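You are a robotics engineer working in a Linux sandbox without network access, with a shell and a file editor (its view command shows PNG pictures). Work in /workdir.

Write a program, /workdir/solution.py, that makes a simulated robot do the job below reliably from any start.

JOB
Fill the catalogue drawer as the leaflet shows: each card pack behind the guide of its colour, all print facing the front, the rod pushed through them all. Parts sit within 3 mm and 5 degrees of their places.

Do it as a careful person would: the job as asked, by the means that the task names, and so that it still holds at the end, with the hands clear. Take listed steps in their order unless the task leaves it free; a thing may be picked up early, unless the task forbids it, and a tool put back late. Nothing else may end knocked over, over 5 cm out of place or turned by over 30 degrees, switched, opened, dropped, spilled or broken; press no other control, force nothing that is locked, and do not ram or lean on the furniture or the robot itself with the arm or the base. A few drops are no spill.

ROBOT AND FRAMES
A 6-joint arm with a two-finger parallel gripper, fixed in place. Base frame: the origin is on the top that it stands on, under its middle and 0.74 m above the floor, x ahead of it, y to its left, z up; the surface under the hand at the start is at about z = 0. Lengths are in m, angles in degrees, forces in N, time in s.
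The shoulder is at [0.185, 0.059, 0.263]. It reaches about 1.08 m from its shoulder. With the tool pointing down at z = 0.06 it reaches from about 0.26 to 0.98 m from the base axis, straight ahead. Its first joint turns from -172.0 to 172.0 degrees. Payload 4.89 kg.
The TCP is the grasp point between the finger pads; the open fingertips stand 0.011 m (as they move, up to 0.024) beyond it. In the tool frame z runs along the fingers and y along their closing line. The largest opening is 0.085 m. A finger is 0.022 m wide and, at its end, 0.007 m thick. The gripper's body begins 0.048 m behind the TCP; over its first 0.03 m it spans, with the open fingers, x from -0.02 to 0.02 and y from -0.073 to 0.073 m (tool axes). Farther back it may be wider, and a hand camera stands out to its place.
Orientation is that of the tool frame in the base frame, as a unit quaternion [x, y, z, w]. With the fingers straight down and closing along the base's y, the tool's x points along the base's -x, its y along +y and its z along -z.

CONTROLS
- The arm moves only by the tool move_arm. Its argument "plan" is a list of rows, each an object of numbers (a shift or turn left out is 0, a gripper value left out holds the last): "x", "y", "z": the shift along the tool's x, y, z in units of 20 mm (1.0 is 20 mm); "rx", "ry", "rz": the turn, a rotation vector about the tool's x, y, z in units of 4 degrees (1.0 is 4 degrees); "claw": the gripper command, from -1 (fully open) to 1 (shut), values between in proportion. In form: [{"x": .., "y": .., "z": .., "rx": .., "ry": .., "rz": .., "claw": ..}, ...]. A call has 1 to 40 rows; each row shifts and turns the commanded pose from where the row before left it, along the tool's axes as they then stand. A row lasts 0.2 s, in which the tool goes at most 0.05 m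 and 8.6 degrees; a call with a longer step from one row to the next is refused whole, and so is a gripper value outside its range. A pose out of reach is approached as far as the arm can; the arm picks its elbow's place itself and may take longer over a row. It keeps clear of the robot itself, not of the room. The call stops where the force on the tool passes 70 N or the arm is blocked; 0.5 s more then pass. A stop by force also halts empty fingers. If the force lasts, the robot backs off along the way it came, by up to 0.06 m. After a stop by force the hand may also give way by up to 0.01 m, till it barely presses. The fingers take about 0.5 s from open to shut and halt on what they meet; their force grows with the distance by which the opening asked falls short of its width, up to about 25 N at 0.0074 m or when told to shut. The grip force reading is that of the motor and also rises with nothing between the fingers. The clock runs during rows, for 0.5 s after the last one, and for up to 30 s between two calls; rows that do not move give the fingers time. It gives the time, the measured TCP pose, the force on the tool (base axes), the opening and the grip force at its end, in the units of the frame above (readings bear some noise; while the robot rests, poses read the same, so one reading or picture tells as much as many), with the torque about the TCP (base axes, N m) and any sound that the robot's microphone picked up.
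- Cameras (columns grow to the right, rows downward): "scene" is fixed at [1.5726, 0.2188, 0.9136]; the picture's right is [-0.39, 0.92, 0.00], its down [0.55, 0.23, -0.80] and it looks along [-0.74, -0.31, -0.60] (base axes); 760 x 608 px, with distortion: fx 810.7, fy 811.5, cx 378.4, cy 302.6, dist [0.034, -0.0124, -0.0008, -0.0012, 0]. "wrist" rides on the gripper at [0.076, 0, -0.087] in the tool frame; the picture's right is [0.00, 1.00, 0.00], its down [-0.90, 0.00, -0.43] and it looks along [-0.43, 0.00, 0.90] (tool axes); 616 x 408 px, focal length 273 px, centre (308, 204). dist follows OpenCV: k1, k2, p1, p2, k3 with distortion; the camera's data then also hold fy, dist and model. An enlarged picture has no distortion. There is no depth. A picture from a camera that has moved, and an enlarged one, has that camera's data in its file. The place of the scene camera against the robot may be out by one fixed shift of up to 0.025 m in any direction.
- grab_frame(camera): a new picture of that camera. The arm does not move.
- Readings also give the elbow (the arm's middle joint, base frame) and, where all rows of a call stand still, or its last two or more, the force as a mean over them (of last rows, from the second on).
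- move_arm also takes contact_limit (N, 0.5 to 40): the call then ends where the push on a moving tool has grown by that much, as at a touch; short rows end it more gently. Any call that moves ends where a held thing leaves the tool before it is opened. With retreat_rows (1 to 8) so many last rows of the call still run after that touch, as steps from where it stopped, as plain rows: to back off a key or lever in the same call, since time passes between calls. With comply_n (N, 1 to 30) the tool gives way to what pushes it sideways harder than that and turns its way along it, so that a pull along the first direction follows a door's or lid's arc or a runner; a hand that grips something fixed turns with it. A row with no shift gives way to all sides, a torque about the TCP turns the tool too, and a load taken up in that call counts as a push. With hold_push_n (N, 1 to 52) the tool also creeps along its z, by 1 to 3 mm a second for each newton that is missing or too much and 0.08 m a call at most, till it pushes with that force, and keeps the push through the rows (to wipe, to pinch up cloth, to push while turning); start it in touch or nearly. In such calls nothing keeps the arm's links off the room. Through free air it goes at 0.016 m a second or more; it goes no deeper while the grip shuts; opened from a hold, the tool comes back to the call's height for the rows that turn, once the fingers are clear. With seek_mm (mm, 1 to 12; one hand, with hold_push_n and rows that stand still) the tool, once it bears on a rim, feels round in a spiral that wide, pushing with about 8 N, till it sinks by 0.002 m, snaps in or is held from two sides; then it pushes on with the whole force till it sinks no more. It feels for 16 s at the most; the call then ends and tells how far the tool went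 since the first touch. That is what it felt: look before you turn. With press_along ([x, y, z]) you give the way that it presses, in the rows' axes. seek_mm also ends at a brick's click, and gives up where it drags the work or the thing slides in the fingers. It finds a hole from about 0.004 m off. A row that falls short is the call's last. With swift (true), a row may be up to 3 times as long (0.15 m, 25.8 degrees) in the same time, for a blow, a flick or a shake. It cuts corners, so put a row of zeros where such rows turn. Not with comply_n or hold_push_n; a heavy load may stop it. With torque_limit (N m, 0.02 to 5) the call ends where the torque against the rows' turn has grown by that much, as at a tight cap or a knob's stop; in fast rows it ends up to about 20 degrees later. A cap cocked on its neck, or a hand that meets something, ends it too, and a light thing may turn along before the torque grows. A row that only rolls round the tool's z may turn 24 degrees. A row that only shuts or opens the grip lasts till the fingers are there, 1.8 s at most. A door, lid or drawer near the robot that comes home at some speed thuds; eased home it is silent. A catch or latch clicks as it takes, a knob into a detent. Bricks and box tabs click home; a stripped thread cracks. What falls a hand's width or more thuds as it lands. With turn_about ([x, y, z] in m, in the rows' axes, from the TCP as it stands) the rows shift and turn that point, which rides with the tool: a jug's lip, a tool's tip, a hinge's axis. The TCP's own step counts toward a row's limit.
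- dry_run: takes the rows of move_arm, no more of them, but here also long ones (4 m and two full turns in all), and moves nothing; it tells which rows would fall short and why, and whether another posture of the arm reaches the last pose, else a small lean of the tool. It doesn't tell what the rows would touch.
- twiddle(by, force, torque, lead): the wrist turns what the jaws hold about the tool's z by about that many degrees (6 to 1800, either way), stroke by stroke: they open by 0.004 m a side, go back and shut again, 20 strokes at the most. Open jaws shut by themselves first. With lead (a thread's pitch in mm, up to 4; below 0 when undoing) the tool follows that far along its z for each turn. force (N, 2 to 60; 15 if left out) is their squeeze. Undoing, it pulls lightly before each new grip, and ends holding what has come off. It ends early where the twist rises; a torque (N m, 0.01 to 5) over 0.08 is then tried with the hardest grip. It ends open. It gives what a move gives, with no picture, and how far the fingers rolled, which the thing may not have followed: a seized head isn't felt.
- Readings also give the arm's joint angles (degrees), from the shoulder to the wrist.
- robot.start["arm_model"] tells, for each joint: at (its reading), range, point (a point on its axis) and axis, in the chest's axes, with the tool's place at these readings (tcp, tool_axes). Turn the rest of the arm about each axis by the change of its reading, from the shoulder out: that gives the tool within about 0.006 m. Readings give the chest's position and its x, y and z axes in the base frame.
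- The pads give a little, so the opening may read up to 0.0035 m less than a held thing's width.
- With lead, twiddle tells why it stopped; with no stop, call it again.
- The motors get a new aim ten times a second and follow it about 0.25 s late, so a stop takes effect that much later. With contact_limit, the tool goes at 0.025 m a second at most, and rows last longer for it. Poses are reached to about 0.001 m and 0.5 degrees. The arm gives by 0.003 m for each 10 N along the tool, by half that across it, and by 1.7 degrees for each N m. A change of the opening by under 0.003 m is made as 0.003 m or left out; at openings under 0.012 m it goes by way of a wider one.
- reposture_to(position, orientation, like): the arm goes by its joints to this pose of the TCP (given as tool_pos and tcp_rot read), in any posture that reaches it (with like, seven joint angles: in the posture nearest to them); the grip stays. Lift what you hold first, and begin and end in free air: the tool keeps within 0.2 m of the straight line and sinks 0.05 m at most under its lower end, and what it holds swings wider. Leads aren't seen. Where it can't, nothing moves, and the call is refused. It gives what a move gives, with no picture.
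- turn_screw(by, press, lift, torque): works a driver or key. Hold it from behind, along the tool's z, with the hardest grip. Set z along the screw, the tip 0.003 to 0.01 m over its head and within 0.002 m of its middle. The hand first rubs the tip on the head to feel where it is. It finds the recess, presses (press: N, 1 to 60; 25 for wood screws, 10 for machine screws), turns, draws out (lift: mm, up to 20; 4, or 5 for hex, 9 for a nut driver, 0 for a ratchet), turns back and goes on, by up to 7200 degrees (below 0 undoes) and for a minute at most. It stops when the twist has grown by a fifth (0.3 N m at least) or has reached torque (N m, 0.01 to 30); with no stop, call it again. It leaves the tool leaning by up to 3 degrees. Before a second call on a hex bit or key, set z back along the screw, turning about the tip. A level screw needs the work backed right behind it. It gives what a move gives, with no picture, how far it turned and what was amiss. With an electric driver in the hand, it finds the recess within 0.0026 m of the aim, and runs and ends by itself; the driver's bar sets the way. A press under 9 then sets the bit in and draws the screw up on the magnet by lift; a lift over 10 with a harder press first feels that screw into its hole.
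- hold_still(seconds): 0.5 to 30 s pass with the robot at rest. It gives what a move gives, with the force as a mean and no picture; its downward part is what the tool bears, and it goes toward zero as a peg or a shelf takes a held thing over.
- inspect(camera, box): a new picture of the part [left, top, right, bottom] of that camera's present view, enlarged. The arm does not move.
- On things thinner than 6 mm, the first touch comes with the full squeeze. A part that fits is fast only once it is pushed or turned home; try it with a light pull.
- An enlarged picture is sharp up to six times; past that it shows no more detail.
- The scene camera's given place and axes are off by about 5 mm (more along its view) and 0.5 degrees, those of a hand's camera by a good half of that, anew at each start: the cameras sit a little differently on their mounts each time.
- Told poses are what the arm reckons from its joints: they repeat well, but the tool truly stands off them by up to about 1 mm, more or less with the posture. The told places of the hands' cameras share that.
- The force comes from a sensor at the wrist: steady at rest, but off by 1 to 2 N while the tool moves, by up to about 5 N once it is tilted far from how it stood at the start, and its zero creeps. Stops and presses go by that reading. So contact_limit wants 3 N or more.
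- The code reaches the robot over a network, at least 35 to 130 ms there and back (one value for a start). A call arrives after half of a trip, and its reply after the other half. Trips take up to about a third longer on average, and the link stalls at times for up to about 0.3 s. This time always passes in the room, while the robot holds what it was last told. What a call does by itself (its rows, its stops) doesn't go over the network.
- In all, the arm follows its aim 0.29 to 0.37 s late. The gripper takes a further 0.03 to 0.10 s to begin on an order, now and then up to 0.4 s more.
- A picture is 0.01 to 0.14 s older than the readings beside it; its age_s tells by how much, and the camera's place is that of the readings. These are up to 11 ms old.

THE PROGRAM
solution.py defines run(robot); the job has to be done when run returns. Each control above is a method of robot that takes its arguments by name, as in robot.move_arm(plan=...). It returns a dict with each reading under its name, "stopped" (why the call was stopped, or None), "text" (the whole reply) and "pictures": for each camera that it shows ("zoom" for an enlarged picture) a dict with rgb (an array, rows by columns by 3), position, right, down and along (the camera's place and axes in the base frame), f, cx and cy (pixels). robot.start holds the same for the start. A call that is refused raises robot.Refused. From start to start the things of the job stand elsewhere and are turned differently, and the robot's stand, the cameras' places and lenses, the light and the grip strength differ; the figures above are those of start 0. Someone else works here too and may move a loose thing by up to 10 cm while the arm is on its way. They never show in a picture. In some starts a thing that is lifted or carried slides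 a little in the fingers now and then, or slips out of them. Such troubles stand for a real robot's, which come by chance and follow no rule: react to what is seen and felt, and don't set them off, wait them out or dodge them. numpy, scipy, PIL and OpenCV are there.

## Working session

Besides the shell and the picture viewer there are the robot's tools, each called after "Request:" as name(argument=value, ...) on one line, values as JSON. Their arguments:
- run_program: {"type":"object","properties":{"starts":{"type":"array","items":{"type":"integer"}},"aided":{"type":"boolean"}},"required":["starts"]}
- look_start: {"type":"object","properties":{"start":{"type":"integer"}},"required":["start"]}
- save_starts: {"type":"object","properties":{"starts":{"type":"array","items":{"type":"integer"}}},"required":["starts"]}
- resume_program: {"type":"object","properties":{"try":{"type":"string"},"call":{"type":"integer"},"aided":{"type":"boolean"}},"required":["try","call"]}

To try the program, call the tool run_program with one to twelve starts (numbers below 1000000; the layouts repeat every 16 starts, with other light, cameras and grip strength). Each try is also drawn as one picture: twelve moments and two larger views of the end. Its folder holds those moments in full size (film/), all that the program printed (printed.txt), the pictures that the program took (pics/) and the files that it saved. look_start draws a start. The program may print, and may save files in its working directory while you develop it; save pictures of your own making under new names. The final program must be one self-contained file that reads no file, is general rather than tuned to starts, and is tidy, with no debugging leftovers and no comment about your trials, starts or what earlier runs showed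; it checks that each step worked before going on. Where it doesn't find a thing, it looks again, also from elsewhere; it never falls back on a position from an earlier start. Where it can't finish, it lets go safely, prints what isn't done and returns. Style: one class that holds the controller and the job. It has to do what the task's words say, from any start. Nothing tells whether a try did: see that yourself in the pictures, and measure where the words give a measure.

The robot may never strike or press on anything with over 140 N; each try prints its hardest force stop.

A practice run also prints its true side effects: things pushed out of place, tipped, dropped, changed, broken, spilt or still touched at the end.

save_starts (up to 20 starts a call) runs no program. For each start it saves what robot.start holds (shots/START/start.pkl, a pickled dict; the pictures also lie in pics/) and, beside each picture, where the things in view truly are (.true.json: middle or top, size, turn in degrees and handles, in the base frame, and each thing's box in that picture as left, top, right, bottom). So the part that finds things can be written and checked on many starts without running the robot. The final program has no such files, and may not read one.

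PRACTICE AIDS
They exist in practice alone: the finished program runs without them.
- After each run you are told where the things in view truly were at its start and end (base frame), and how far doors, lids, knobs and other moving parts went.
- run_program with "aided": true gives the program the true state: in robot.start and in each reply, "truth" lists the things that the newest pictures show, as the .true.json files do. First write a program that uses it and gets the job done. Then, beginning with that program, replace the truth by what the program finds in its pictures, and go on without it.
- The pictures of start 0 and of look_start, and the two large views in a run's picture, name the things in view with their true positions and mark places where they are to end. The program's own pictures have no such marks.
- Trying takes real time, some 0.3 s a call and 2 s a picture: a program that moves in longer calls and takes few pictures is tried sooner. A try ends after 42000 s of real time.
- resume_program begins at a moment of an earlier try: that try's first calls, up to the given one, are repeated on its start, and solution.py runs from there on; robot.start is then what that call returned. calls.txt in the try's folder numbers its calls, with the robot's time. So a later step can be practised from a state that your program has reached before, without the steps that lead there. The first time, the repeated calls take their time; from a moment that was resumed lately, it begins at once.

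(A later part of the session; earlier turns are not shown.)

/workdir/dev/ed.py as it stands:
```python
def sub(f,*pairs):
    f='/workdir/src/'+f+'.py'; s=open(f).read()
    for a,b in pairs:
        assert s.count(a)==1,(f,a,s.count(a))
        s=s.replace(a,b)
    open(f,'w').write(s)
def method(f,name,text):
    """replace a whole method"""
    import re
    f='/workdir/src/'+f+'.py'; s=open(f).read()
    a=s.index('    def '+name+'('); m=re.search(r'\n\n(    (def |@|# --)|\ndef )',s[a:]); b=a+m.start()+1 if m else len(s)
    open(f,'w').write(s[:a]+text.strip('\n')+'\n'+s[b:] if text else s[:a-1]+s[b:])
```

```bash
cd /workdir && cat src/c.py
```

```text
    # ------------------------------------------------------------------------------ handling

    def release_height(self, name, grasp):
        """How far over its seat a part is when the fingertips come down to the guide behind it."""
        if name not in PACKS[1:]:
            return 0.0
        tips = apply(grasp, [(-0.011, 0, FINGERTIP), (0.011, 0, FINGERTIP)])
        return BOARD_HEIGHT + 0.0018 - tips[:, 2].min()

    def fits_drawer(self, name, grasp):
        """Whether a part that is held like this can be set into its seat."""
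        seat = self.poses["drawer"] @ SEATS[name] @ grasp
        poses = np.array([raised(seat, self.release_height(name, grasp) + z) for z in (0, 0.01, 0.11)])
        opening = THICKNESS[name] + 0.004
        return reachable(*poses) and self.clearance(poses, [name], opening, bare=True).min() > 0.0008

    def can_take(self, name, grasp):
        poses = np.array([drawn_back(self.poses[name] @ grasp, d) for d in (0, 0.01, 0.02)])
        opening = width_at(name, grasp) + FINGER_ROOM
        return reachable(*poses) and self.clearance(poses, [name], opening).min() > 0.002

    def choose_grasp(self, name):
        """A grasp that takes a part from where it is straight into its seat, or None."""
        if name in PACKS:
            places = [(20 * abs(x), x, PACK_HEIGHT - 0.012) for x in np.linspace(-0.05, 0.05, 41)]
        else:
            places = [(cost, TAB[name.split()[0]], TAB_HEIGHT - depth)
                      for cost, depth in enumerate((0.016, 0.013, 0.01))]
        options = [(cost + abs(tilt) / 15, pinch(x, z, tilt, turn))
                   for cost, x, z in places for tilt in range(-35, 36, 5) for turn in (0, 180)]
        return next((grasp for _, grasp in sorted(options, key=lambda option: option[0])
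                     if self.can_take(name, grasp) and self.fits_drawer(name, grasp)), None)

    def hover(self, name, grasp):
        self.grip(width_at(name, grasp) + FINGER_ROOM)
        self.travel(self.within_reach(drawn_back(self.poses[name] @ grasp, 0.04)))

    def close_on(self, name, grasp):
        goal, width = self.poses[name] @ grasp, width_at(name, grasp)
        if not self.feel([(drawn_back(goal, 0.02), 0.01), (goal, 0.005)]):
            self.lose(name, "is in the fingers' way")
        self.grip(0)
        if not max(width - 0.004, 0.0015) < self.opening < width + 0.002:
            self.grip(self.opening + 0.01)
            self.lose(name, "isn't between the fingers")
        self.held, self.in_hand = name, inv(grasp)

    def pick(self, name, grasp, spread):
        """Look once more from close by, then close the fingers on the thing."""
        self.hover(name, grasp)
        camera = "wrist" if self.aim[2, 2] < -0.3 else "scene"
        if not self.refit([self.close_view(camera, self.outline(name))], name, spread,
                          self.poses[name]):
            self.lose(name)
        self.close_on(name, grasp)

    def lift(self, height):
        start = self.aim[2, 3]
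        if not (self.rise(start + min(height, 0.025), 0.008) and self.rise(start + height)):
            raise RuntimeError("the hand is held back")

    def release(self, room=0.004):
        self.held = None
        self.grip(self.opening + room)
        self.move(drawn_back(self.aim, 0.025), 0.008)
        self.rise(0.2)

    # --------------------------------------------------------------------- packs and guides

    def over_seat(self, height, forward=0.0, aside=0.0, turn=0.0):
        """The tool pose that puts the held part that far above, ahead of and beside its seat."""
        seat = self.poses["drawer"] @ SEATS[self.held]
        return seat @ frame(aside, -forward, height, rz=turn) @ inv(self.in_hand)

    def off_seat(self, name):
        return between(self.poses["drawer"] @ SEATS[name], self.poses[name])

    def foot_ends(self):
        """Where both ends of the held part's lower edge are, from the middle of its seat."""
        return apply(frame(*self.off_seat(self.held)), [(-0.065, 0, 0), (0.065, 0, 0)])

    def check_drawer(self, views):
        if not self.refit(views, "drawer", ON_TABLE / 2, level(self.poses["drawer"])):
            self.lose("drawer")

    def check_hold(self, drawer_too=True):
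        """Measure how the held thing sits in the fingers, and where the drawer is."""
        part, drawer = self.outline(self.held), self.outline("drawer")
        views = [self.close_view("scene", np.r_[part, drawer]), self.close_view("wrist", part)]
        if drawer_too:
            self.check_drawer([views[0], self.close_view("wrist", drawer)])
        if not self.refit(views, self.held, IN_FINGERS, self.poses[self.held]):
            raise RuntimeError(f"the {self.held} doesn't sit in the fingers as it should")
        self.in_hand = inv(self.tool) @ self.poses[self.held]

    def lower_pack(self):
        """Pass in front of the last guide's tab, then go down between the drawer's walls."""
        rim, end = RIM - FLOOR, self.release_height(self.held, inv(self.in_hand))
        self.feel([(self.over_seat(0.104, 0.003), 0.008), (self.over_seat(0.07, 0.003), 0.005),
                   (self.over_seat(rim + 0.004), 0.005), (self.over_seat(rim - 0.003), 0.002),
                   (self.over_seat(end + 0.001), 0.004)])
        if self.foot_ends()[:, 2].max() > end + 0.004:
            raise RuntimeError(f"the {self.held} met something on its way down")

    def enter_grooves(self, aside):
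        """Ease the guide past the rim with a wiggle that dies away; tell whether it is in."""
        rim, beats = RIM - FLOOR, np.arange(39)
        heights = np.interp(beats, [0, 30, 38], [rim + 0.0015, rim - 0.002, rim - 0.005])
        swings = np.sin(np.outer(beats, [1.1, 0.5, 0.75])) * np.minimum((38 - beats) / 8, 1)[:, None]
        wiggle = swings * [0.0023, 0.001, 0.7] + [0, aside, 0]
        self.feel([(self.over_seat(rim + 0.003), 0.002)])
        self.follow([self.over_seat(z, *rest) for z, rest in zip(heights, wiggle)], contact_limit=9)
        self.check_hold(drawer_too=False)
        return self.foot_ends()[:, 2].max() < rim - 0.001

    def lower_guide(self):
        above = RIM - FLOOR + 0.006
        if not self.feel([(self.over_seat(0.09, 0.001), 0.008), (self.over_seat(above), 0.005)]):
            raise RuntimeError(f"the {self.held} met something on its way down")
        # The end that is farther from the fingers jams when it rubs, so keep off its side.
        aside = 0.012 * inv(self.in_hand)[0, 3]
        for _ in range(5):
            self.check_hold()
            if self.enter_grooves(aside):
                for more in np.sign(aside) * np.array([0, 0.0008, -0.0008]):
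                    self.feel([(self.over_seat(z, 0, aside + more), pace) for z, pace in (
                        (self.foot_ends()[:, 2].mean(), 0.001), (0.006, 0.003), (0.0005, 0.002))], 7)
                    if self.foot_ends()[:, 2].max() < 0.005:
                        return
            self.move(raised(self.aim, above - self.foot_ends()[:, 2].min()), 0.005)
        raise RuntimeError(f"the {self.held} doesn't go into its grooves")

    def sits_right(self, views, name):
        if not self.refit(views, name, IN_SEAT, self.poses["drawer"] @ SEATS[name]):
            return False
        seat, middle = self.poses["drawer"] @ SEATS[name], frame(*SHAPES[name].bounds.mean(0))
        off = between(seat @ middle, self.poses[name] @ middle)
        off[2] = max(off[2], 0)
        return norm(off[:3]) < 0.003 and norm(off[3:]) < 5

    def take_part(self, name):
        if name in GUIDES and name not in self.poses:
            self.locate_guides()
        if name in self.last_seen or name not in self.poses:
            self.locate_fallen(name)
        elif name in PACKS:
            self.locate_pack(name)
        else:
            self.locate_guide(name)
        for _ in range(4):
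            self.last_seen[name] = self.poses[name]
            grasp = self.choose_grasp(name)
            if grasp is not None:
                self.pick(name, grasp, ON_TABLE / 2 if name in PACKS else IN_SLOT)
                return self.lift(CARRY_HEIGHT + FLOOR)
            grasps = self.possible_grasps(name)
            if grasps:
                self.lay_at_edge(name, grasps)
            else:
                self.drag_clear(name)
        raise RuntimeError(f"there is no way to grip the {name}")

    def file_part(self, name):
        if "drawer" not in self.poses:
            self.locate_drawer()
        if self.held != name:
            self.take_part(name)
        self.travel(self.over_seat(CARRY_HEIGHT))
        self.check_hold()
        if name in PACKS:
            self.lower_pack()
        else:
            self.lower_guide()
        self.release()
        views = [self.close_view(camera, self.outline("drawer")) for camera in ("wrist", "scene")]
        if not (self.sits_right(views, name) or self.sits_right(views + self.locate_drawer(), name)):
            self.lose(name, "doesn't sit in its place")
        self.seated.append(name)
```

```bash
cd /workdir && cat src/d.py src/e.py
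```

```text
    # ------------------------------------------------------------------------- fallen parts

    def right_way_up(self, views, name, poses):
        """For each pose, how well the guide's tab or the pack's hole shows where it would be."""
        if name in GUIDES:
            tab = self.random.uniform(*SHAPES[name].boxes[1], (60, 3))
            return self.coloured(views, self.colour_maps(views, name), apply_all(poses, tab)).mean(1)
        discs = [[[(r * np.cos(a), y, HOLE_HEIGHT - FLOOR + r * np.sin(a)) for a in range(12)]
                  for r in (0.002, 0.007)] for y in SHAPES[name].bounds[:, 1]]
        light = self.colours_at(views, [view.rgb.max(2) + 1 for view in views],
                                np.array([apply(pose, discs) for pose in poses]))
        hole, paper = np.moveaxis(np.percentile(light, 75, axis=-1), -1, 0)
        slant = unit(apply_all(inv(poses), [self.eye(view)[:3, 3] for view in views]))[..., 1].T
        weights = np.maximum(slant[..., None] * [-1, 1], 0) ** 2
        return np.average(np.nan_to_num(1 - hole / paper), axis=(0, 2), weights=weights)

    def fit_fallen(self, views, name, guess):
        """Measure a pack or guide that may lie any way round; tell whether it was there."""
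        if not self.refit(views, name, FALLEN, *half_turns(name, guess)):
            return False
        poses, matches = zip(*[self.measure(views, name, pose, IN_SEAT)
                               for pose in half_turns(name, self.poses[name])])
        poses = np.array(poses)
        pose = poses[np.argmax(matches + self.right_way_up(views, name, poses) + 0.1 * poses[:, 2, 2])]
        one_sided = name in GUIDES and TAB[name.split()[0]]
        self.poses[name] = pose if one_sided else self.facing(views, name, pose)
        return True

    def look_round(self, place, reach, height):
        """Views from three sides and from the scene camera of what is within reach of a place."""
        points = place + reach * np.r_[np.eye(2, 3), -np.eye(2, 3)]
        views = [self.look_at(points, height * np.array([x, y, 1]))
                 for x, y in ((0.45, 0.3), (-0.45, 0.3), (0, -0.5))]
        return views + [self.close_view("scene", points)]

    def locate_fallen(self, name):
        """Search for a part where it was last seen or, if that was done, on the whole table."""
        self.grip(0.085)
        self.poses.pop(name, None)
        if name in self.last_seen:
            middle, extent = self.last_seen.pop(name)[:2, 3], (0.27, 0.27)
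            views = self.look_round(np.r_[middle, 0.04], 0.2, 0.3)
        else:
            views, middle, extent = self.survey(), self.middle, (0.6, 0.45)
        guess, score = self.search_fallen(views, name, middle, extent, 0.008)
        if score > 0.3:
            place = apply(guess, SHAPES[name].boxes[0].mean(0))
            views = self.look_round(place, 0.075, 0.22)
            guess, score = self.search_fallen(views, name, place[:2], (0.11, 0.11), 0.004)
        if not (score > 0.3 and self.fit_fallen(views, name, guess)):
            raise RuntimeError(f"the {name} isn't to be seen")

    def locate_table_edge(self):
        """Measure the table's free edge, where it passes the middle of the work area."""
        along = apply(inv(self.table), [*self.middle, 0])[0]
        stretch = apply(self.table, [(along + x, TABLE_EDGE + y, 0)
                                     for x in (-0.15, 0.15) for y in (-0.06, 0.06)])
        views = [self.look_at(stretch, y * self.table[:3, 1] + [0, 0, 0.28]) for y in (0.15, 0.03)]
        pose, match = max((self.measure(views, "table", self.table @ frame(y=y), ALONG_WALL)
                           for y in np.linspace(-0.06, 0.06, 7)), key=lambda fit: fit[1])
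        if match < GOOD_MATCH:
            raise RuntimeError("the table's edge isn't to be seen")
        self.table = pose

    def possible_grasps(self, name):
        """The grasps that can take a part from where it lies, the safest first."""
        pose = self.poses[name]
        ranked = sorted(spare_grasps(name), key=lambda option: option[0] + (pose @ option[1])[2, 2])
        return [grasp for _, grasp in ranked
                if (pose @ grasp)[2, 2] < -0.45 and self.can_take(name, grasp)]

    def way_to_edge(self, name, grasps):
        """One of the grasps, and where it can lay the part flat, jutting over the table's edge."""
        lying, along = self.poses[name], apply(inv(self.table), [*self.middle, 0])[0]
        try:
            for turn, x, roll in itertools.product((0, 90, -90, 180), (0, -0.06, -0.15), (0, 180)):
                pose = frame(rz=turn) @ frame(rx=90) @ frame(rz=roll)
                box = apply(pose, corners(SHAPES[name].bounds))
                shift = [along + x, TABLE_EDGE - OVERHANG, 0] - box.min(0)
                place = self.poses[name] = self.table @ frame(*shift) @ pose
                if self.room(apply(place, SHAPES[name].starts[:, :3]), ["table", name]).min() < 0.02:
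                    continue
                above = inv(place) @ raised(place, 0.006)
                grasp = next((each for each in grasps if self.can_take(name, above @ each)), None)
                if grasp is not None and (turn or self.choose_grasp(name) is not None):
                    return grasp, place
            raise RuntimeError(f"there is no place to lay the {name} down")
        finally:
            self.poses[name] = lying

    def lay_at_edge(self, name, grasps):
        """Move a fallen part to the table's edge, where the fingers can get at both its faces."""
        self.locate_table_edge()
        grasp, place = self.way_to_edge(name, grasps)
        self.hover(name, grasp)
        self.close_on(name, grasp)
        self.lift(0.06)
        self.travel(raised(place @ grasp, 0.04))
        self.feel([(raised(place @ grasp, 0.008), 0.005), (place @ grasp, 0.001)])
        self.release(FINGER_ROOM)
        views = self.look_round(apply(place, SHAPES[name].bounds.mean(0)), 0.075, 0.22)
        if not self.fit_fallen(views, name, place):
            self.lose(name)

    # ------------------------------------------------------------------------------ the rod

    def rod_at(self, depth):
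        """The rod's pose when its tip is that far behind the drawer's front face."""
        return self.poses["drawer"] @ frame(x=FRONT_FACE - depth - ROD_TIP, z=HOLE_HEIGHT)

    def rod_depth(self):
        return FRONT_FACE - apply(inv(self.poses["drawer"]) @ self.poses["rod"], (ROD_TIP, 0, 0))[0]

    def stroke_end(self, grasp, depth):
        """How deep the hand can bring the rod from that depth on, without a new hold."""
        depths = np.r_[np.arange(depth, ROD_HOME, 0.003), ROD_HOME]
        poses = np.array([self.rod_at(each) @ grasp for each in depths])
        gaps = self.clearance(poses, ["rod"], width_at("rod", grasp) + 0.005, bare=True)
        free = gaps > np.clip(gaps[0] - 0.0005, 0.0015 if depth > 0 else 0.004, 0.004)
        free &= apply(inv(self.poses["drawer"]), poses[:, :3, 3])[:, 0] > FRONT_FACE + 0.027
        return depths[max(np.cumprod(free).sum() - 1, 0)] if reachable(poses[0]) else depth

    def longest_stroke(self, holds, depth, enough):
        """Of holds given as (x, z, tilt, turn), the one that gets the rod farthest, and how far."""
        ends = [self.stroke_end(pinch(*hold), depth) for hold in holds]
        best = np.argmax([(end if end < enough else enough + 0.01) - 0.0003 * abs(hold[2])
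                          for hold, end in zip(holds, ends)])
        return pinch(*holds[best]), ends[best]

    def rod_grasp(self):
        """A grasp that takes the rod from where it lies well into the drawer, or None."""
        holds = itertools.product(np.arange(-0.03, 0.045, 0.008), [-0.006], range(0, -31, -5), (180, 0))
        holds = [hold for hold in holds if self.can_take("rod", pinch(*hold))]
        grasp, end = self.longest_stroke(holds, ROD_READY, 0.11) if holds else (None, 0)
        return grasp if end > 0.04 else None

    def turn_for_rod(self):
        """The least turn of the drawer that leaves the rod room in front of it."""
        drawer, options = self.poses["drawer"], []
        lane = np.array([(FRONT_FACE + x, 0, HOLE_HEIGHT) for x in np.arange(0.02, 0.27, 0.01)])
        sides = SHAPES["drawer"].starts[::4, :3]
        for turn in range(-24, 25, 2):
            pose = drawer @ PIVOT @ frame(rz=turn) @ inv(PIVOT)
            strayed = between(self.drawer_home, pose)
            ahead, beside = (self.room(apply(pose, points), ["table", "drawer", *SEATS]).min()
                             for points in (lane, sides))
            if turn == 0:
                options.append((min(ahead, 0.029) + 0.003, turn, pose))
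            elif abs(strayed[5]) < 26.5 and norm(strayed[:2]) < 0.04 and beside > 0.004:
                options.append((min(ahead, 0.029) - 0.00015 * abs(turn), turn, pose))
        try:
            for _, turn, self.poses["drawer"] in sorted(options, key=lambda option: -option[0]):
                if self.rod_grasp() is not None:
                    return turn
            raise RuntimeError("there is no room for the rod in front of the drawer")
        finally:
            self.poses["drawer"] = drawer

    def turn_drawer(self, turn):
        """Swing the drawer's front aside by pushing on the end of its front board."""
        side = -np.sign(turn)
        touch = frame(FRONT_FACE - 0.008, side * 0.088, FRONT_TOP - 0.018 + FINGERTIP, rz=-90) @ DOWN
        ready = self.poses["drawer"] @ frame(y=side * 0.007) @ touch
        self.grip(0)
        self.travel(raised(ready, 0.05))
        arc = [self.poses["drawer"] @ PIVOT @ frame(rz=angle) @ inv(PIVOT) @ touch
               for angle in np.linspace(0, turn, 5)]
        if self.feel([(ready, 0.008)]):
            self.feel([(pose, 0.004) for pose in arc], 25)
            self.poses["drawer"] = level(self.aim @ inv(touch))
            self.move(self.poses["drawer"] @ frame(y=side * 0.007) @ touch)
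        self.lift(0.09)

    def clear_way(self):
        for _ in range(4):
            self.locate_drawer()
            turn = self.turn_for_rod()
            if turn == 0:
                return
            self.turn_drawer(turn)
        raise RuntimeError("there is no room for the rod in front of the drawer")

    def take_rod(self):
        self.locate_rod()
        self.clear_way()
        self.pick("rod", self.rod_grasp(), IN_SLOT)
        heights = np.arange(0.012, 0.05, 0.002)
        self.lift(heights[self.clearance(np.array([raised(self.aim, z) for z in heights])).argmax()])

    def show_rod(self):
        """Hold the rod over the drawer, across the scene camera's view, and measure it there."""
        place = self.find("drawer")[:2, 3]
        across = heading(self.lenses["scene"].told)
        options = [frame(*place, 0.14, rz=across + turn) @ inv(self.in_hand) for turn in (0, 180)]
        self.travel(min(options, key=lambda pose: (not reachable(pose), len(sweep(self.aim, pose)))))
        self.check_hold()

    def way_to_hole(self):
        """Tool poses that bring the rod down, with its knob swung aside if need be, and in line."""
        grasp, ready, ways = inv(self.in_hand), self.rod_at(ROD_READY), []
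        for swing in range(-24, 25, 2):
            beside = ready @ frame(ROD_TIP, 0, 0.005, rz=swing) @ frame(-ROD_TIP) @ grasp
            ways.append(np.r_[sweep(raised(beside, 0.11), beside, 0.005),
                              sweep(beside, ready @ grasp, 0.005)])
        return min(ways, key=lambda way: overreach(way) + 0.02 * len(way)
                   + (np.maximum(1 - self.clearance(way) / 0.02, 0) ** 3).sum())

    def start_rod(self):
        """Bring the rod's tip through the drawer's front, and on as far as one grip allows."""
        if self.held != "rod":
            self.take_rod()
        self.show_rod()
        way = self.way_to_hole()
        self.travel(way[0])
        try:
            if not self.follow(way, contact_limit=4):
                raise RuntimeError("the rod met something on its way down")
            self.check_drawer([self.close_view("scene", self.outline("drawer"))])
            self.enter_hole()
        except RuntimeError:
            self.follow(way[norm(way - self.aim, axis=(1, 2)).argmin()::-1])
            raise
        self.threaded = self.rod_depth()
        self.release()

    def enter_hole(self):
        grasp = inv(self.in_hand)
        end = self.stroke_end(grasp, ROD_READY)
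        for y, z in 0.002 * np.array([(0, 0), (0, 1), (0, -1), (1, 0), (-1, 0)]):
            before, inside = (self.rod_at(depth) @ frame(0, y, z) @ grasp for depth in (-0.005, 0.012))
            if self.feel([(before, 0.003), (inside, 0.0015)], 6):
                self.feel([(self.rod_at(depth) @ grasp, 0.003) for depth in (0.013, end)], 8)
                if self.rod_depth() > min(end - 0.005, 0.06):
                    return
            self.move(self.aim @ self.in_hand @ frame(x=self.rod_depth() + 0.005) @ grasp, 0.005)
        raise RuntimeError("the rod doesn't go into its hole")

    def resting_rod(self):
        """The threaded rod's pose: its knob hangs down as far as the holes or the table let it."""
        depth = self.threaded
        sag = min(2 * HOLE_PLAY / (depth - 0.008), 0.0092 / (0.25 - depth)) if depth < 0.175 else 0
        hole = frame(FRONT_FACE, 0, HOLE_HEIGHT - HOLE_PLAY, ry=np.degrees(sag))
        return self.poses["drawer"] @ hole @ frame(x=-depth - ROD_TIP)

    def gauge_rod(self):
        """Measure how deep the rod is in."""
        self.find("drawer")
        guess = self.poses["rod"] = self.resting_rod()
        outside = boxes_mm((1000 * (ROD_TIP + self.threaded), 130, -20, 20, 0, 9))[0]
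        views = [self.look_at(apply(guess, corners(outside)), guess[:3, :3] @ (0.05, y, 0.24))
                 for y in (-0.06, 0.06)]
        self.check_drawer([self.close_view("scene", self.outline("drawer"))])
        if not self.refit(views, "rod", IN_HOLE, self.resting_rod()):
            self.lose("rod")
        self.threaded = min(self.rod_depth(), ROD_HOME)
        self.poses["rod"] = self.resting_rod()

    def advance_rod(self):
        """Take a new hold, lift the rod level so that it doesn't drag the packs, and push it on.

        Tells whether that stroke was meant to bring it home.
        """
        places = [*np.arange(ROD_COLLAR - 0.018, ROD_TIP + self.threaded + 0.035, -0.012), ROD_KNOB]
        holds = [hold for hold in itertools.product(places, [-0.004], range(30, -31, -10), (180, 0))
                 if self.can_take("rod", pinch(*hold))]
        if not holds:
            raise RuntimeError("there is no room to take hold of the rod")
        grasp, end = self.longest_stroke(holds, self.threaded, ROD_HOME)
        self.hover("rod", grasp)
        self.close_on("rod", grasp)
        legs = [(self.threaded, 0.002), (max(self.threaded, end - 0.005), 0.003),
                (end + 0.003 * (end == ROD_HOME), 0.0007)]
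        try:
            self.feel([(self.rod_at(depth) @ frame(z=-0.001) @ grasp, pace) for depth, pace in legs], 5)
        finally:
            self.poses["rod"] = self.tool @ inv(grasp)
            self.threaded = min(self.rod_depth(), ROD_HOME)
        self.release()
        return end == ROD_HOME

    def push_rod_home(self):
        self.gauge_rod()
        for _ in range(8):
            last_stroke = self.advance_rod()
            self.gauge_rod()
            if last_stroke and self.threaded > ROD_HOME - 0.002:
                self.seated.append("rod")
                return
        raise RuntimeError("the rod doesn't go all the way in")

    # ------------------------------------------------------------------------------ the job

    def persist(self, step, *arguments):
        """Do a step; after a setback, draw back and go at it again."""
        for tries_left in range(4, -1, -1):
            try:
                return step(*arguments)
            except RuntimeError as trouble:
                if not tries_left:
                    raise
                print(f"Trying again: {trouble}.")
                self.rise(0.23)

    def check_all(self):
        views = self.locate_drawer() + [self.close_view("scene", self.outline("drawer"))]
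        self.seated = ["rod"] + [name for name in PARTS if self.sits_right(views, name)]

    def run(self):
        try:
            self.persist(self.get_bearings)
            for name in PARTS:
                self.persist(self.file_part, name)
            self.persist(self.start_rod)
            self.persist(self.push_rod_home)
            self.persist(self.check_all)
        except (RuntimeError, self.robot.Refused) as trouble:
            print(f"Stopping: {trouble}.")
        missing = [name for name in (*PARTS, "rod") if name not in self.seated]
        print(f"Not in place: {', '.join(missing)}." if missing else "The drawer is filled.")


def run(robot):
    DrawerJob(robot).run()
```

```bash
cd /workdir && sed -n 315,497p src/a.py
```

```text
    back = unit(np.cross(side, along))
    forearm_end = wrist + WRIST_AHEAD * back - WRIST_SIDE * side
    cosine = ((forearm_end ** 2).sum(1) - UPPER_ARM ** 2 - FOREARM ** 2) / (2 * UPPER_ARM * FOREARM)
    last = np.arctan2((np.cross(back, across) * along).sum(1), (back * across).sum(1))
    bend = np.arccos(np.clip(cosine, -1, 1))
    forearm = (np.tan(bend / 2)[:, None] * np.cross(forearm_end, side) - forearm_end) / 2
    spheres = np.stack([forearm / 2, forearm / 4, -0.01 * side, 0.06 * side, WRIST_SIDE * side], 1)
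    return SimpleNamespace(first=np.degrees(first), elbow=np.degrees(bend), last=np.degrees(last),
                           sideways=np.degrees(np.arcsin(0.999 * (along * side).sum(1))),
                           spheres=SHOULDER + forearm_end[:, None] + spheres)


def overreach(poses):
    """By how many degrees in all the poses pass the joints' limits."""
    joints = posture(np.array(poses))
    return np.maximum([-105.7 - joints.first, 17 - joints.elbow, joints.elbow - 157.5,
                       abs(joints.sideways) - 58, abs(joints.last) - 171], 0).sum()


def reachable(*poses):
    return overreach(poses) == 0


def sweep(start, goal, pace=0.045):
    """Poses along a straight line, turning the way that keeps the last joint in its range."""
    joints = posture(np.array([start, goal]))
    spin = np.diff(joints.first - joints.last)[0]
    rest = between(frame(rz=spin) @ start, goal)[3:]
    shift = goal[:3, 3] - start[:3, 3]
    turn_pace = min(8.0, 400 * pace)
    count = int(np.ceil(max(norm(shift) / pace, (abs(spin) + norm(rest)) / turn_pace, 0.5)))
    share = np.arange(1, count + 1)[:, None] / count
    poses = frames(share * [0, 0, 0, 0, 0, spin]) @ start @ frames(share * np.r_[0, 0, 0, rest])
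    poses[:, :3, 3] = start[:3, 3] + share * shift
    return poses


# ---------------------------------------------------------------------------------- pictures


def project(view, points):
    """Pixels of points that are given in the camera's axes."""
    return points[..., :2] / np.maximum(points[..., 2:], 1e-3) * view.focal + view.centre


def in_picture(view, pixels, margin):
    return ((pixels > margin) & (pixels < view.size - 1 - margin)).all(-1)


def sample(image, pixels):
    return cv2.remap(image, pixels.astype(np.float32), None, cv2.INTER_LINEAR,
                     borderMode=cv2.BORDER_REPLICATE)


def scan_edges(view, to_camera, starts, ends, span):
    """Look for edges on a line across each piece of a model's edge, span to either side.

    Gives the steps along that line in pixels, the clarity (0 to 1) and exact place of the edge at
    each step, and how many pixels the piece moves with each number of its pose and the camera's.
    """
    local = apply(to_camera, starts)
    pixels = project(view, local)
    tangents = unit(project(view, apply(to_camera, ends)) - pixels)
    normals = tangents @ [[0, 1], [-1, 0]]
    scale = view.focal / np.maximum(local[:, 2], 0.02)
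    count = np.ceil(2 * max(span * scale.mean(), 2)) + 2
    steps = 0.5 * np.arange(-count, count + 1)
    line = pixels[:, None] + steps[:, None] * normals[:, None]
    profile = sum(sample(view.image, line + d * tangents[:, None]) for d in (-1.5, 0, 1.5)) / 3
    contrast = norm(profile[:, 2:] - profile[:, :-2], axis=2)
    before, peak, after = contrast[:, :-2], contrast[:, 1:-1], contrast[:, 2:]
    fine = np.clip(0.25 * (before - after) / np.minimum(before - 2 * peak + after, -1e-6), -1, 1)
    plane = np.c_[normals, -(normals * (pixels - view.centre)).sum(1) / view.focal]
    own = plane @ to_camera[:3, :3]
    slopes = np.c_[own, np.radians(np.cross(starts, own)), -plane, np.radians(np.cross(plane, local))]
    return SimpleNamespace(steps=steps[2:-2], places=steps[2:-2] + fine, scale=scale.mean(),
                           clarity=((peak >= after) & (peak > before)) * np.clip(peak / 6 - 0.5, 0, 1),
                           slopes=slopes * scale[:, None], pieces=np.arange(len(starts)))


def importance(scans, free):
    """Each piece's share in fixing the pose: a short end may count as much as a long side."""
    slopes = [scan.slopes * free / scan.scale / 0.001 for scan in scans]
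    every = np.concatenate(slopes)
    doubt = inv(every.T @ every / len(every) + 0.3 * np.eye(12))
    shares = [(part @ doubt * part).sum(1) + 0.5 for part in slopes]
    return [part / sum(map(np.sum, shares)) for part in shares]


def settle(scans, free, total):
    """A robust least-squares step onto the nearest edges, and the share that lie on one."""
    normal, pull, match = np.eye(12), -total, 0.0
    for scan, share in zip(scans, importance(scans, free)):
        best = scan.pieces, (scan.clarity / (1 + (2 * scan.places / scan.steps[0]) ** 2)).argmax(1)
        offsets, clarity = scan.places[best], scan.clarity[best]
        noise = np.hypot(0.4, 0.00015 * scan.scale)
        match += share @ (clarity * np.exp(-0.5 * (offsets / (noise + 0.0005 * scan.scale)) ** 2))
        weights = clarity / (1 + (offsets / noise / 2) ** 2) ** 2 * min(1, 40 / len(offsets))
        slopes = scan.slopes * free / noise
        normal = normal + slopes.T @ (weights[:, None] * slopes)
        pull = pull + slopes.T @ (weights * offsets / noise)
    return np.linalg.solve(normal, pull), match


def balanced(rgb, grey):
    """The picture in units of the grey, with overexposed white kept white."""
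    colours, glare = rgb / grey, np.clip((rgb - 225) / 20, 0, 1)
    return colours + glare * (1.05 * colours.max(2, keepdims=True) - colours)


def colour_map(view, grey, name, shade):
    """How well each pixel has a thing's colour (0 to 1); NaN on the robot's dark parts.

    A pixel that is only too dark gets the value of shade.
    """
    hue, saturation, value = cv2.split(cv2.cvtColor(balanced(view.rgb, grey), cv2.COLOR_RGB2HSV))
    middle, tolerance, least, most, dark, bright = COLOURS[name]
    margin = np.minimum.reduce([(tolerance - abs((hue - middle + 180) % 360 - 180)) / 6,
                                (saturation - least) / 0.08, (most - saturation) / 0.08,
                                np.maximum((value - dark) / (bright - dark), shade) - 0.5])
    return np.where((value < 0.55) & (saturation < 0.25), np.nan, np.clip(margin + 0.5, 0, 1))


class DrawerJob:
    """The arm's controller, what it knows of the table, and the steps of the job."""

    def __init__(self, robot):
        self.robot = robot
        self.random = np.random.default_rng(0)
        self.held = None
        self.in_hand = None
        self.read(robot.start)
        self.aim = self.tool
        self.mounts = {"wrist": np.eye(4), "scene": np.eye(4)}
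        self.lenses = {name: self.as_view(name, robot.start["pictures"][name])
                       for name in self.mounts}
        self.camera_in_tool = inv(self.tool) @ self.lenses["wrist"].told
        scene = self.lenses["scene"].told
        self.middle = scene[:2, 3] + scene[:2, 2] * (0.05 - scene[2, 3]) / scene[2, 2]
        self.grey = {}
        self.poses = {}
        self.leaflet = None
        self.table = None
        self.seated = []
        self.drawer_home = None
        self.last_seen = {}
        self.threaded = 0.0

    # ------------------------------------------------------------------------------- motion

    def read(self, reply):
        self.tool = np.eye(4)
        self.tool[:3, :3] = Rotation.from_quat(reply["tcp_rot"]).as_matrix()
        self.tool[:3, 3] = reply["tool_pos"]
        self.opening = reply["gripper_width"]
        self.force = np.array(reply["wrist_force"])
        if self.held:
            self.poses[self.held] = self.tool @ self.in_hand
            if self.opening < 0.4 * width_at(self.held, inv(self.in_hand)):
                name, self.held = self.held, None
                self.lose(name, "slipped out of the fingers")

    def lose(self, name, how="isn't where it was"):
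        """Forget where a thing is, so that it is searched for, and break off the step."""
        if name in self.poses:
            self.last_seen[name] = self.poses.pop(name)
        raise RuntimeError(f"the {name} {how}")

    def follow(self, path, **options):
        """Run through the poses; tell whether the arm got to the end without a stop."""
        for begin in range(0, len(path), 39):
            poses = np.array([self.aim, *path[begin:begin + 39]])
            rows = [between(a, b) / [0.02, 0.02, 0.02, 4, 4, 4] for a, b in zip(poses, poses[1:])]
            plan = [dict(zip(("x", "y", "z", "rx", "ry", "rz"), map(float, row))) for row in rows]
            reply = self.robot.move_arm(plan=plan + [{"x": 0.0}], **options)
            self.read(reply)
            self.aim = poses[-1]
            miss = between(self.aim, self.tool)
            if reply["stopped"] or norm(miss[:3]) > 0.008 or norm(miss[3:]) > 3:
                line = np.concatenate([sweep(a, b, 0.0005) for a, b in zip(poses, poses[1:])])
                off = norm((line - self.tool)[:, :3, 3], axis=1) + norm(line - self.tool, axis=(1, 2)) / 20
                self.aim = line[off.argmin()] if off.min() < 0.0025 else self.tool
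                return False
```

```bash
cd /workdir && cat dev/debug.py; cat dev/mk.sh; cat dev/res.py; cat dev/x10.py; cat dev/ed.py
```

```text
# ======================= development only =======================
import time as _time, pickle as _pickle, traceback as _tb
np.set_printoptions(suppress=True, linewidth=220, precision=2)
_LOG = open('log.txt', 'w')
def P(*a): print(*a, file=_LOG, flush=True)
_NAMES = {"catalogue drawer": "drawer", "brass drawer rod": "rod", "rod cradle": "cradle", "slotted stand": "stand", "leaflet": "leaflet"}
for _c in ORDER: _NAMES[_c + " card pack"] = _c + " pack"; _NAMES[_c + " guide board"] = _c + " guide"
def MM(v): return np.round(np.asarray(v) * [1e3, 1e3, 1e3, 1, 1, 1], 2)
class Spy:
    def __init__(s, r): s.r = r; s.start = r.start; s.Refused = r.Refused; s.T = {}; s.n = 0; s.clock = 0; s.take(r.start)
    def take(s, d):
        for t in d.get('truth', None) or []:
            if t['name'] in _NAMES: s.T[_NAMES[t['name']]] = t
        s.clock = d.get('clock', s.clock)
    def __getattr__(s, k):
        def f(**kw):
            s.n += 1
            d = getattr(s.r, k)(**kw); s.take(d); s.last = d
            if k == 'move_arm':
                extra = {a: b for a, b in d.items() if 'sound' in a or 'heard' in a}
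                P(f"  #{s.n} t={s.clock:.0f} move {len(kw['plan'])} {({a: b for a, b in kw.items() if a != 'plan'} or '')} p={np.round(np.array(d['tool_pos'])*1e3,1)} w={d['gripper_width']*1e3:.1f} F={d['wrist_force']} M={d['moment']}", d['stopped'] or '', extra or '', ' '.join(l for l in d['text'].splitlines() if 'short' in l or 'reach' in l or 'hear' in l or 'thud' in l)[:250])
            return d
        return f
class Dev(DrawerJob):
    def __init__(s, robot):
        s.states = []
        spy = Spy(robot)
        if len(robot.start.get('pictures', {})) < 2:
            spy.start = dict(robot.start, pictures={c: robot.grab_frame(camera=c)['pictures'][c] for c in ('scene', 'wrist')})
            if 'tool_pos' not in spy.start: spy.start = dict(robot.hold_still(seconds=0.5), pictures=spy.start['pictures'])
        super().__init__(spy)
        if 'RESUME' in globals():
            import base64
            for k, v in _pickle.loads(base64.b64decode(RESUME)).items():
                if k == 'T': spy.T = v
                elif k not in ('n', 'camera', 'tool', 'opening'): setattr(s, k, v)
    def err(s, name, pose):
        t = s.robot.T.get(name)
        if t is None: return ''
        c = apply(pose, SHAPES[name].bounds.mean(0) * [0, 0, 1]) if name != 'leaflet' else apply(pose, [0, .021, .133])
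        return f"ERR {np.round((c - t['centre']) * 1e3, 1)} yaw {(heading(pose) - t['yaw'] + 180) % 360 - 180:.1f} tilt {t.get('tilt')}"
    def state(s):
        return dict(mounts=dict(s.mounts), poses=dict(s.poses), leaflet=s.leaflet, table=s.table, last_seen=dict(s.last_seen), grey=dict(s.grey), seated=list(s.seated), held=s.held, in_hand=s.in_hand, tool=s.tool, opening=s.opening, middle=s.middle, aim=s.aim, drawer_home=s.drawer_home, threaded=getattr(s, 'threaded', 0))
    def as_view(s, camera, picture):
        v = super().as_view(camera, picture); v.n = s.robot.n
        if hasattr(s, 'drawer_home'):
            s.states.append(dict(s.state(), n=v.n, camera=camera, T=dict(s.robot.T)))
            _pickle.dump(s.states, open('states.pkl', 'wb'))
        return v
    def measure(s, views, name, guess, *a, **k):
        t = _time.process_time(); pose, match = super().measure(views, name, guess, *a, **k)
        P(f"measure{'0' if k.get('hunts') == 0 else ''} {name} pics {[v.n for v in views]} match {match:.2f} moved {MM(between(guess, pose))} {s.err(name, pose)} cpu {_time.process_time() - t:.1f}")
        return pose, match
    def search(s, views, name, *a, **k):
        t = _time.process_time(); pose, score = super().search(views, name, *a, **k)
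        P(f"search {name} score {score:.2f} at {pose[:3, 3] * 1e3} {s.err(name, pose)} cpu {_time.process_time() - t:.1f}")
        return pose, score
    def calibrate(s, views, *a):
        t = _time.process_time(); m = super().calibrate(views, *a)
        P(f"calibrate {views[0].camera} pics {[v.n for v in views]} mount {MM(between(np.eye(4), s.mounts[views[0].camera]))} {s.err('drawer', s.poses['drawer'])} cpu {_time.process_time() - t:.1f}")
        return m
    def facing(s, views, name, pose):
        inks = [[round(float(s.ink(v, name, p)), 2) for v in views] for p in (pose, pose @ ABOUT)]
        P('ink', name, inks)
        pose = super().facing(views, name, pose); P('facing', name, s.err(name, pose)); return pose
    def check_hold(s, *a, **k):
        r = super().check_hold(*a, **k)
        P('HOLD', s.held, 'tool in part', MM(between(DOWN if s.in_hand[0, 0] > 0 else ABOUT @ DOWN, inv(s.in_hand))), 'vs seat', MM(between(s.poses['drawer'] @ SEATS[s.held], s.poses[s.held])))
        return r
    def feel(s, *a, **k):
        r = super().feel(*a, **k)
        if s.held: P('    feel', r, 'vs seat', MM(between(s.poses['drawer'] @ SEATS[s.held], s.poses[s.held])))
        return r
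    def sits_right(s, views, name):
        r = super().sits_right(views, name)
        m = frame(*SHAPES[name].bounds.mean(0))
        P('SITS', name, r, MM(between(s.poses['drawer'] @ SEATS[name] @ m, s.poses[name] @ m)) if name in s.poses else '')
        if name != 'rod' and name in s.poses: P('  back ink', [round(float(s.ink(v, name, s.poses[name] @ ABOUT)), 2) for v in views])
        return r
    def close_on(s, name, g):
        P('CLOSE', name, apply(g, (0, 0, FINGERTIP)) * 1e3, 'along', g[:3, 2], 'dir', np.sign(g[0, 0])); return super().close_on(name, g)
    def choose_grasp(s, name):
        g = super().choose_grasp(name)
        if g is not None: P('GRASP', name, apply(g, (0, 0, FINGERTIP)) * 1e3, 'tilt', np.degrees(np.arcsin(g[0, 2])).round(), 'dir', np.sign(g[0, 0]))
        return g
def _trace(k):
    def f(s, *a, **kw):
        P(f"> {k} {[x for x in a if isinstance(x, (str, float, int))]} (after call {s.robot.n})")
        try: r = getattr(DrawerJob, k)(s, *a, **kw)
        except Exception as e: P(f"! {k}: {e!r}"); raise
        if isinstance(r, (bool, np.bool_, float)): P(f"< {k} {r}")
        return r
    setattr(Dev, k, f)
for _k in "survey get_bearings locate locate_pack locate_guides locate_rod pick file_part lower_pack lower_guide release let_go in_place clear_way thread_rod nudge set_aside stand_up turn_drawer enter_grooves start_rod take_rod show_rod check_all enter_hole gauge_rod advance_rod locate_guide push_rod_home locate_drawer".split():
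    if hasattr(DrawerJob, _k): _trace(_k)
def run(robot):
    job = Dev(robot)
    try: experiment(job)
    except Exception: P(_tb.format_exc()); print(_tb.format_exc()[-100:])
    T = job.robot.T
    if 'drawer' in T:
        D = frame(*T['drawer']['centre'][:2], rz=T['drawer']['yaw']); offs = {}
        if 'drawer' in job.poses and abs(between(D, job.poses['drawer'])[5]) < 1: D = frame(*D[:2, 3], rz=heading(job.poses['drawer']))
        for n in SEATS:
            if n in T: offs[n] = MM(between(D @ SEATS[n] @ frame(*SHAPES[n].bounds.mean(0) * [0, 0, 1]), frame(*T[n]['centre'], rz=T[n]['yaw'])))[[0, 1, 2, 5]]
        for n in offs: P('TRUE', n, offs[n])
        w = max(offs, key=lambda n: norm(offs[n][:3])); P('WORST', w, offs[w], 'yaw', max(abs(o[3]) for o in offs.values()))
def experiment(job): job.run()
#!/bin/sh
# mk.sh [experiment file]: dev build of solution.py
cd /workdir; cat src/[a-z].py > src/main.py; cat src/main.py dev/debug.py $1 > solution.py; python3 -m py_compile solution.py
# res.py run call : append the state at that picture call to solution.py
import sys,pickle,base64
st=[s for s in pickle.load(open(f'/workdir/runs/{sys.argv[1]}/states.pkl','rb')) if s['n']==int(sys.argv[2])][0]
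open('/workdir/solution.py','a').write(f"\nRESUME={base64.b64encode(pickle.dumps(st))!r}\n")
def experiment(job):
    """drop things on purpose and take pictures"""
    rs = np.random.default_rng(int(abs(job.lenses['scene'].rgb.sum())) % 100000)
    job.persist(job.get_bearings)
    for name in PARTS:
        try:
            if name in PACKS: job.locate_pack(name)
            else: job.locate_guide(name)
            job.pick(name, job.choose_grasp(name), ON_TABLE / 2 if name in PACKS else IN_SLOT)
            if rs.random() < (0.4 if name in PACKS else 0.55):
                u = rs.random()
                job.lift(min(0.05 + u * 0.17, CARRY_HEIGHT + FLOOR))
                path = job.route(job.over_seat(CARRY_HEIGHT)) if u > 0.45 else sweep(job.aim, raised(job.aim, 0.03), 0.006)
                k = rs.integers(1, 6) if u > 0.45 else 0
                poses = [job.aim, *path[:k + 3]]
                plan = [dict(zip(("x", "y", "z", "rx", "ry", "rz"), map(float, between(a, b) / [0.02, 0.02, 0.02, 4, 4, 4]))) for a, b in zip(poses, poses[1:])]
                plan[min(k, len(plan) - 1)]['claw'] = 0.0
                job.held = None; job.read(job.robot.move_arm(plan=plan + [{'x': 0.0}])); job.aim = poses[-1]
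                del job.poses[name]; at = (job.tool @ job.in_hand)[:2, 3]
                job.rise(0.23); job.grip(0.085); ns = []
                for o in ((0.13, 0.05), (-0.13, 0.05), (0, -0.1)):
                    job.look_at(np.array([[*at, 0.04]]) + [[.15, 0, 0], [-.15, 0, 0], [0, .15, 0], [0, -.15, 0]], (*o, 0.3)); ns.append(job.robot.n)
                job.close_view('scene', np.array([[*at, 0.04]]), 0.2); ns.append(job.robot.n)
                t = job.robot.T[name]; c = np.array(t['centre'])
                for o in ((0.1, 0.07), (-0.1, 0.07), (0, -0.12)):
                    job.look_at(c + [[.07, 0, 0], [-.07, 0, 0], [0, .07, 0], [0, -.07, 0]], (*o, 0.22)); ns.append(job.robot.n)
                job.close_view('scene', c[None], 0.09); ns.append(job.robot.n)
                P('DROP', (name, round(float(u), 2), ns, at.round(3).tolist(), t))
            else:
                job.lift(CARRY_HEIGHT + FLOOR); job.file_part(name)
        except RuntimeError as e:
            P('SKIP', name, e)
            if job.held: job.release()
            job.rise(0.23)
def sub(f,*pairs):
    f='/workdir/src/'+f+'.py'; s=open(f).read()
    for a,b in pairs:
        assert s.count(a)==1,(f,a,s.count(a))
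        s=s.replace(a,b)
    open(f,'w').write(s)
def method(f,name,text):
    """replace a whole method"""
    import re
    f='/workdir/src/'+f+'.py'; s=open(f).read()
    a=s.index('    def '+name+'('); m=re.search(r'\n\n(    (def |@|# --)|\ndef )',s[a:]); b=a+m.start()+1 if m else len(s)
    open(f,'w').write(s[:a]+text.strip('\n')+'\n'+s[b:] if text else s[:a-1]+s[b:])
```

```bash
cd /workdir && cat dev/off.py; cat dev/drops.py; cat /tmp/d4.py; cat /tmp/t.py; cat /tmp/t3.py; ls runs | tail -30
```

```text
import sys,os,glob,json,pickle,numpy as np,cv2,importlib.util
os.system('cd /workdir; cat src/[a-z].py > src/main.py')
sys.path[:0]=['/workdir/src','/workdir/dev']
from main import *
import main
from PIL import Image
from truth import layout
np.set_printoptions(suppress=True,linewidth=220,precision=2)
NAMES = {"catalogue drawer": "drawer", "brass drawer rod": "rod", "rod cradle": "cradle", "slotted stand": "stand", "leaflet": "leaflet"}
for _c in ORDER: NAMES[_c + " card pack"] = _c + " pack"; NAMES[_c + " guide board"] = _c + " guide"
def MM(v): return np.round(np.asarray(v) * [1e3, 1e3, 1e3, 1, 1, 1], 2)
def tpose(name,t):
    p=frame(*t['centre'],rz=t['yaw'])
    if name=='leaflet': p=p@frame(y=-0.021)
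    if name=='leaflet' or name in('drawer','stand','cradle') or ('pack' in name and t['centre'][2]<0.04): p[2,3]=0; return p
    return p@frame(z=-SHAPES[name].bounds.mean(0)[2])
_LF=json.load(open('/workdir/dev/leaflets.json'))
def true_poses(s): return {NAMES[n]:tpose(NAMES[n],t) for n,t in {**({'leaflet':_LF[str(s%16)]} if str(s%16) in _LF else {}),**layout(s)}.items() if n in NAMES}
def pic(f):
    c=json.load(open(f[:-4]+'.json')); c['rgb']=np.array(Image.open(f).convert('RGB')); return c
class Run:
    def __init__(s,d):
        s.d=d=glob.glob(f'/workdir/runs/{d}')[0]; s.start=int(d.split('start')[-1].split('_')[0])
        s.states={st['n']:st for st in pickle.load(open(d+'/states.pkl','rb'))}
        s.job=j=DrawerJob.__new__(DrawerJob); j.random=np.random.default_rng(0)
        s.at(min(s.states))
        j.lenses={c:j.as_view(c,pic(sorted(glob.glob(f'{d}/pics/*_{c}.png'))[0])) for c in('wrist','scene')}
        s.true=true_poses(s.start)
    def at(s,n):
        for k,v in s.states[n].items():
            if k not in('n','camera','T'): setattr(s.job,k,v.copy() if hasattr(v,'copy') else v)
        s.T=s.states[n]['T']; return s.job
    def file(s,n):
        fs=sorted(glob.glob(f'{s.d}/pics/*.png'),key=lambda f:int(os.path.basename(f).split('_')[0]))
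        return fs[len(fs)-len(s.states)+sorted(s.states).index(n)]
    def view(s,n):
        j=s.job; keep=j.tool,j.opening; st=s.states[n]; j.tool,j.opening=st['tool'],st['opening']
        p=pic(s.file(n)); v=j.as_view(st['camera'],p); v.raw=p['rgb']; v.n=n; j.tool,j.opening=keep
        if st['camera']=='wrist': j.camera_in_tool=inv(st['tool'])@v.told
        return v
    def views(s,*ns): return [s.view(n) for n in ns]
def overlay(j,v,items=()):
    im=np.ascontiguousarray(v.raw.copy())
    for name,pose in items:
        a,b=j.visible_edges(v,name,pose)
        for p in project(v,apply(inv(j.eye(v))@pose,a)): cv2.circle(im,tuple(int(x) for x in np.round(p*16)),14,(0,255,255),-1,cv2.LINE_AA,4)
    return im
def show(ims,cols=2,out='/tmp/o.png',scale=1):
    h=max(i.shape[0] for i in ims);w=max(i.shape[1] for i in ims);rows=-(-len(ims)//cols)
    W=np.zeros((h*rows,w*cols,3),np.uint8)
    for k,i in enumerate(ims): W[k//cols*h:k//cols*h+i.shape[0],k%cols*w:k%cols*w+i.shape[1]]=i
    if scale!=1: W=cv2.resize(W,None,fx=scale,fy=scale,interpolation=cv2.INTER_AREA)
    Image.fromarray(W).save(out)
from off import *
def drops(g='029*'):
    out=[]
    for d in sorted(glob.glob('/workdir/runs/'+g)):
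        for l in open(d+'/log.txt'):
            if l.startswith('DROP'): out.append((os.path.basename(d),*eval(l[5:])))
    return out
import sys,time; sys.path.insert(0,'/workdir/dev')
from drops import *
F=pickle.load(open('/tmp/fallen.pkl','rb'))
for i,(d,name,u,ns,at,t) in enumerate(drops()):
    if t['tilt']<3 and t['centre'][2]<.056 and 'guide' in name: continue
    r=Run(d); j=r.at(ns[-1]); j.poses[name]=F[i]; t0=time.time()
    D=lambda g:f"{(apply(g,(0,0,fingertip(width_at(name,g))))*1e3).round().tolist()} lean {np.degrees(np.arccos(-(j.poses[name]@g)[2,2])):.0f}"
    g=j.choose_grasp(name)
    if g is not None:
        if t['tilt']>3: print(i,name,'direct',D(g))
        continue
    G=j.possible_grasps(name); g=G[0] if G else None
    if g is None: print(i,name,'NONE',round(time.time()-t0,1)); continue
    o=D(g); gaps=[]
    def travel(goal):
        path=j.route(goal); pp=np.concatenate([sweep(a,b,.003) for a,b in zip([j.aim,*path],path)]); gaps.append(round(j.clearance(pp).min()*1e3)); j.aim=goal
    try:
        g,p=j.way_to_edge(name,G); o=D(g); travel(drawn_back(F[i]@g,.04)); j.held=name; j.in_hand=inv(g); j.opening=width_at(name,g); j.aim=raised(F[i]@g,.06); travel(raised(p@g,.04))
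        j.held=None; j.poses[name]=p; j.aim=j.within_reach(frame(*p[:2,3],.2,rz=200)@DOWN); g=j.choose_grasp(name)
        if g is None: print(i,name,o,"then",len(j.possible_grasps(name)),gaps); continue
        j.opening=THICKNESS[name]+.009; travel(drawn_back(p@g,.04)); P=posture(j.aim[None])
        j.held=name; j.in_hand=inv(g); j.aim=raised(p@g,.126); travel(j.over_seat(.12))
        print(i,name,o,'->',p[:2,3],D(g),g[:3,2],P.sideways,P.last,gaps,round(time.time()-t0,1))
    except RuntimeError as e: print(i,name,o,e,gaps)
import sys,time; sys.path.insert(0,'/workdir/dev')
from off import *
r=Run('007_start0'); j=r.at(16)
for s in range(16):
    T=true_poses(s); j.leaflet=T.pop('leaflet'); j.table=frame(*j.leaflet[:2,3]+[0,.01],rz=180); j.poses=T; out=[]; t=time.time()
    for c in ORDER:
        for n in (c+' pack',c+' guide'):
            try:
                g=j.choose_grasp(n); tip=apply(g,(0,0,FINGERTIP)); tl=np.degrees(np.arcsin(g[0,2]))
                if 'pack' in n or abs(tl)>1: out.append(f"{n[:2]}{n.split()[1][0]} {tip[0]*1e3:.0f}/{tl:.0f}")
            except RuntimeError: out.append(n.upper()+' NONE')
            j.poses[n]=j.poses['drawer']@SEATS[n]
    print(s,out,round(time.time()-t,1))
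import sys,time; sys.path.insert(0,'/workdir/dev')
from off import *
r=Run('014_start25'); j=r.at(20)
for s in range(16):
    T=true_poses(s); j.leaflet=T.pop('leaflet'); j.table=frame(*j.leaflet[:2,3]+[0,.01],rz=180); j.poses=T; t=time.time(); j.held=None; j.seated=PARTS
    seat=lambda: T.update({n:T['drawer']@SEATS[n] for n in PARTS})
    seat(); j.drawer_home=T['drawer']; gaps=[]; seq=[]
    def go(goal):
        j.aim=j.tool=goal
        if j.held: T[j.held]=goal@j.in_hand
        return True
    def travel(goal):
        path=j.route(goal); pp=np.concatenate([sweep(a,b,.003) for a,b in zip([j.aim,*path],path)]); gaps.append(round(j.clearance(pp).min()*1e3)); go(goal)
    D=lambda g:(round(apply(g,(0,0,FINGERTIP))[0]*1e3),round(np.degrees(np.arcsin(g[0,2]))),int(np.sign(g[0,0])))
    def close_on(n,g): j.held=n; j.in_hand=inv(g); j.opening=width_at(n,g); go(T[n]@g); seq.append(D(g))
    def release(): j.held=None; seq.append(round(j.threaded*1e3)); go(j.within_reach(raised(j.aim,.16)))
    j.travel=travel; j.check_hold=lambda:0; j.close_on=close_on; j.release=release; j.feel=lambda legs,l=4:go(legs[-1][0]); j.grip=lambda o:setattr(j,'opening',o)
    try:
        turn=j.turn_for_rod(); T['drawer']=T['drawer']@PIVOT@frame(rz=turn)@inv(PIVOT); seat(); g=j.rod_grasp()
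        close_on('rod',g)
        hs=np.arange(0.012,0.05,0.002); h=hs[j.clearance(np.array([raised(j.aim,z) for z in hs])).argmax()]; j.aim=raised(j.aim,h)
        j.show_rod(); w=j.way_to_hole(); travel(w[0]); gaps.append(("way",round(j.clearance(w).min()*1e3)))
        j.threaded=j.stroke_end(g,ROD_READY); go(j.rod_at(j.threaded)@g); release()
        while j.threaded<ROD_HOME-.001 and len(seq)<10:
            T['rod']=j.resting_rod(); j.advance_rod()
        print(s,turn,seq,gaps,round(time.time()-t,1))
    except RuntimeError as e: print(s,e,seq,gaps)
024_start32
024_start34
024_start35
024_start38
024_start39
024_start40
024_start42
024_start43
025_start35
025_start43
026_start32
027_start34
028_start44
028_start45
028_start46
028_start47
028_start49
028_start52
028_start53
028_start57
028_start58
028_start59
028_start60
028_start61
029_start64
029_start66
029_start67
029_start70
029_start74
029_start77
```

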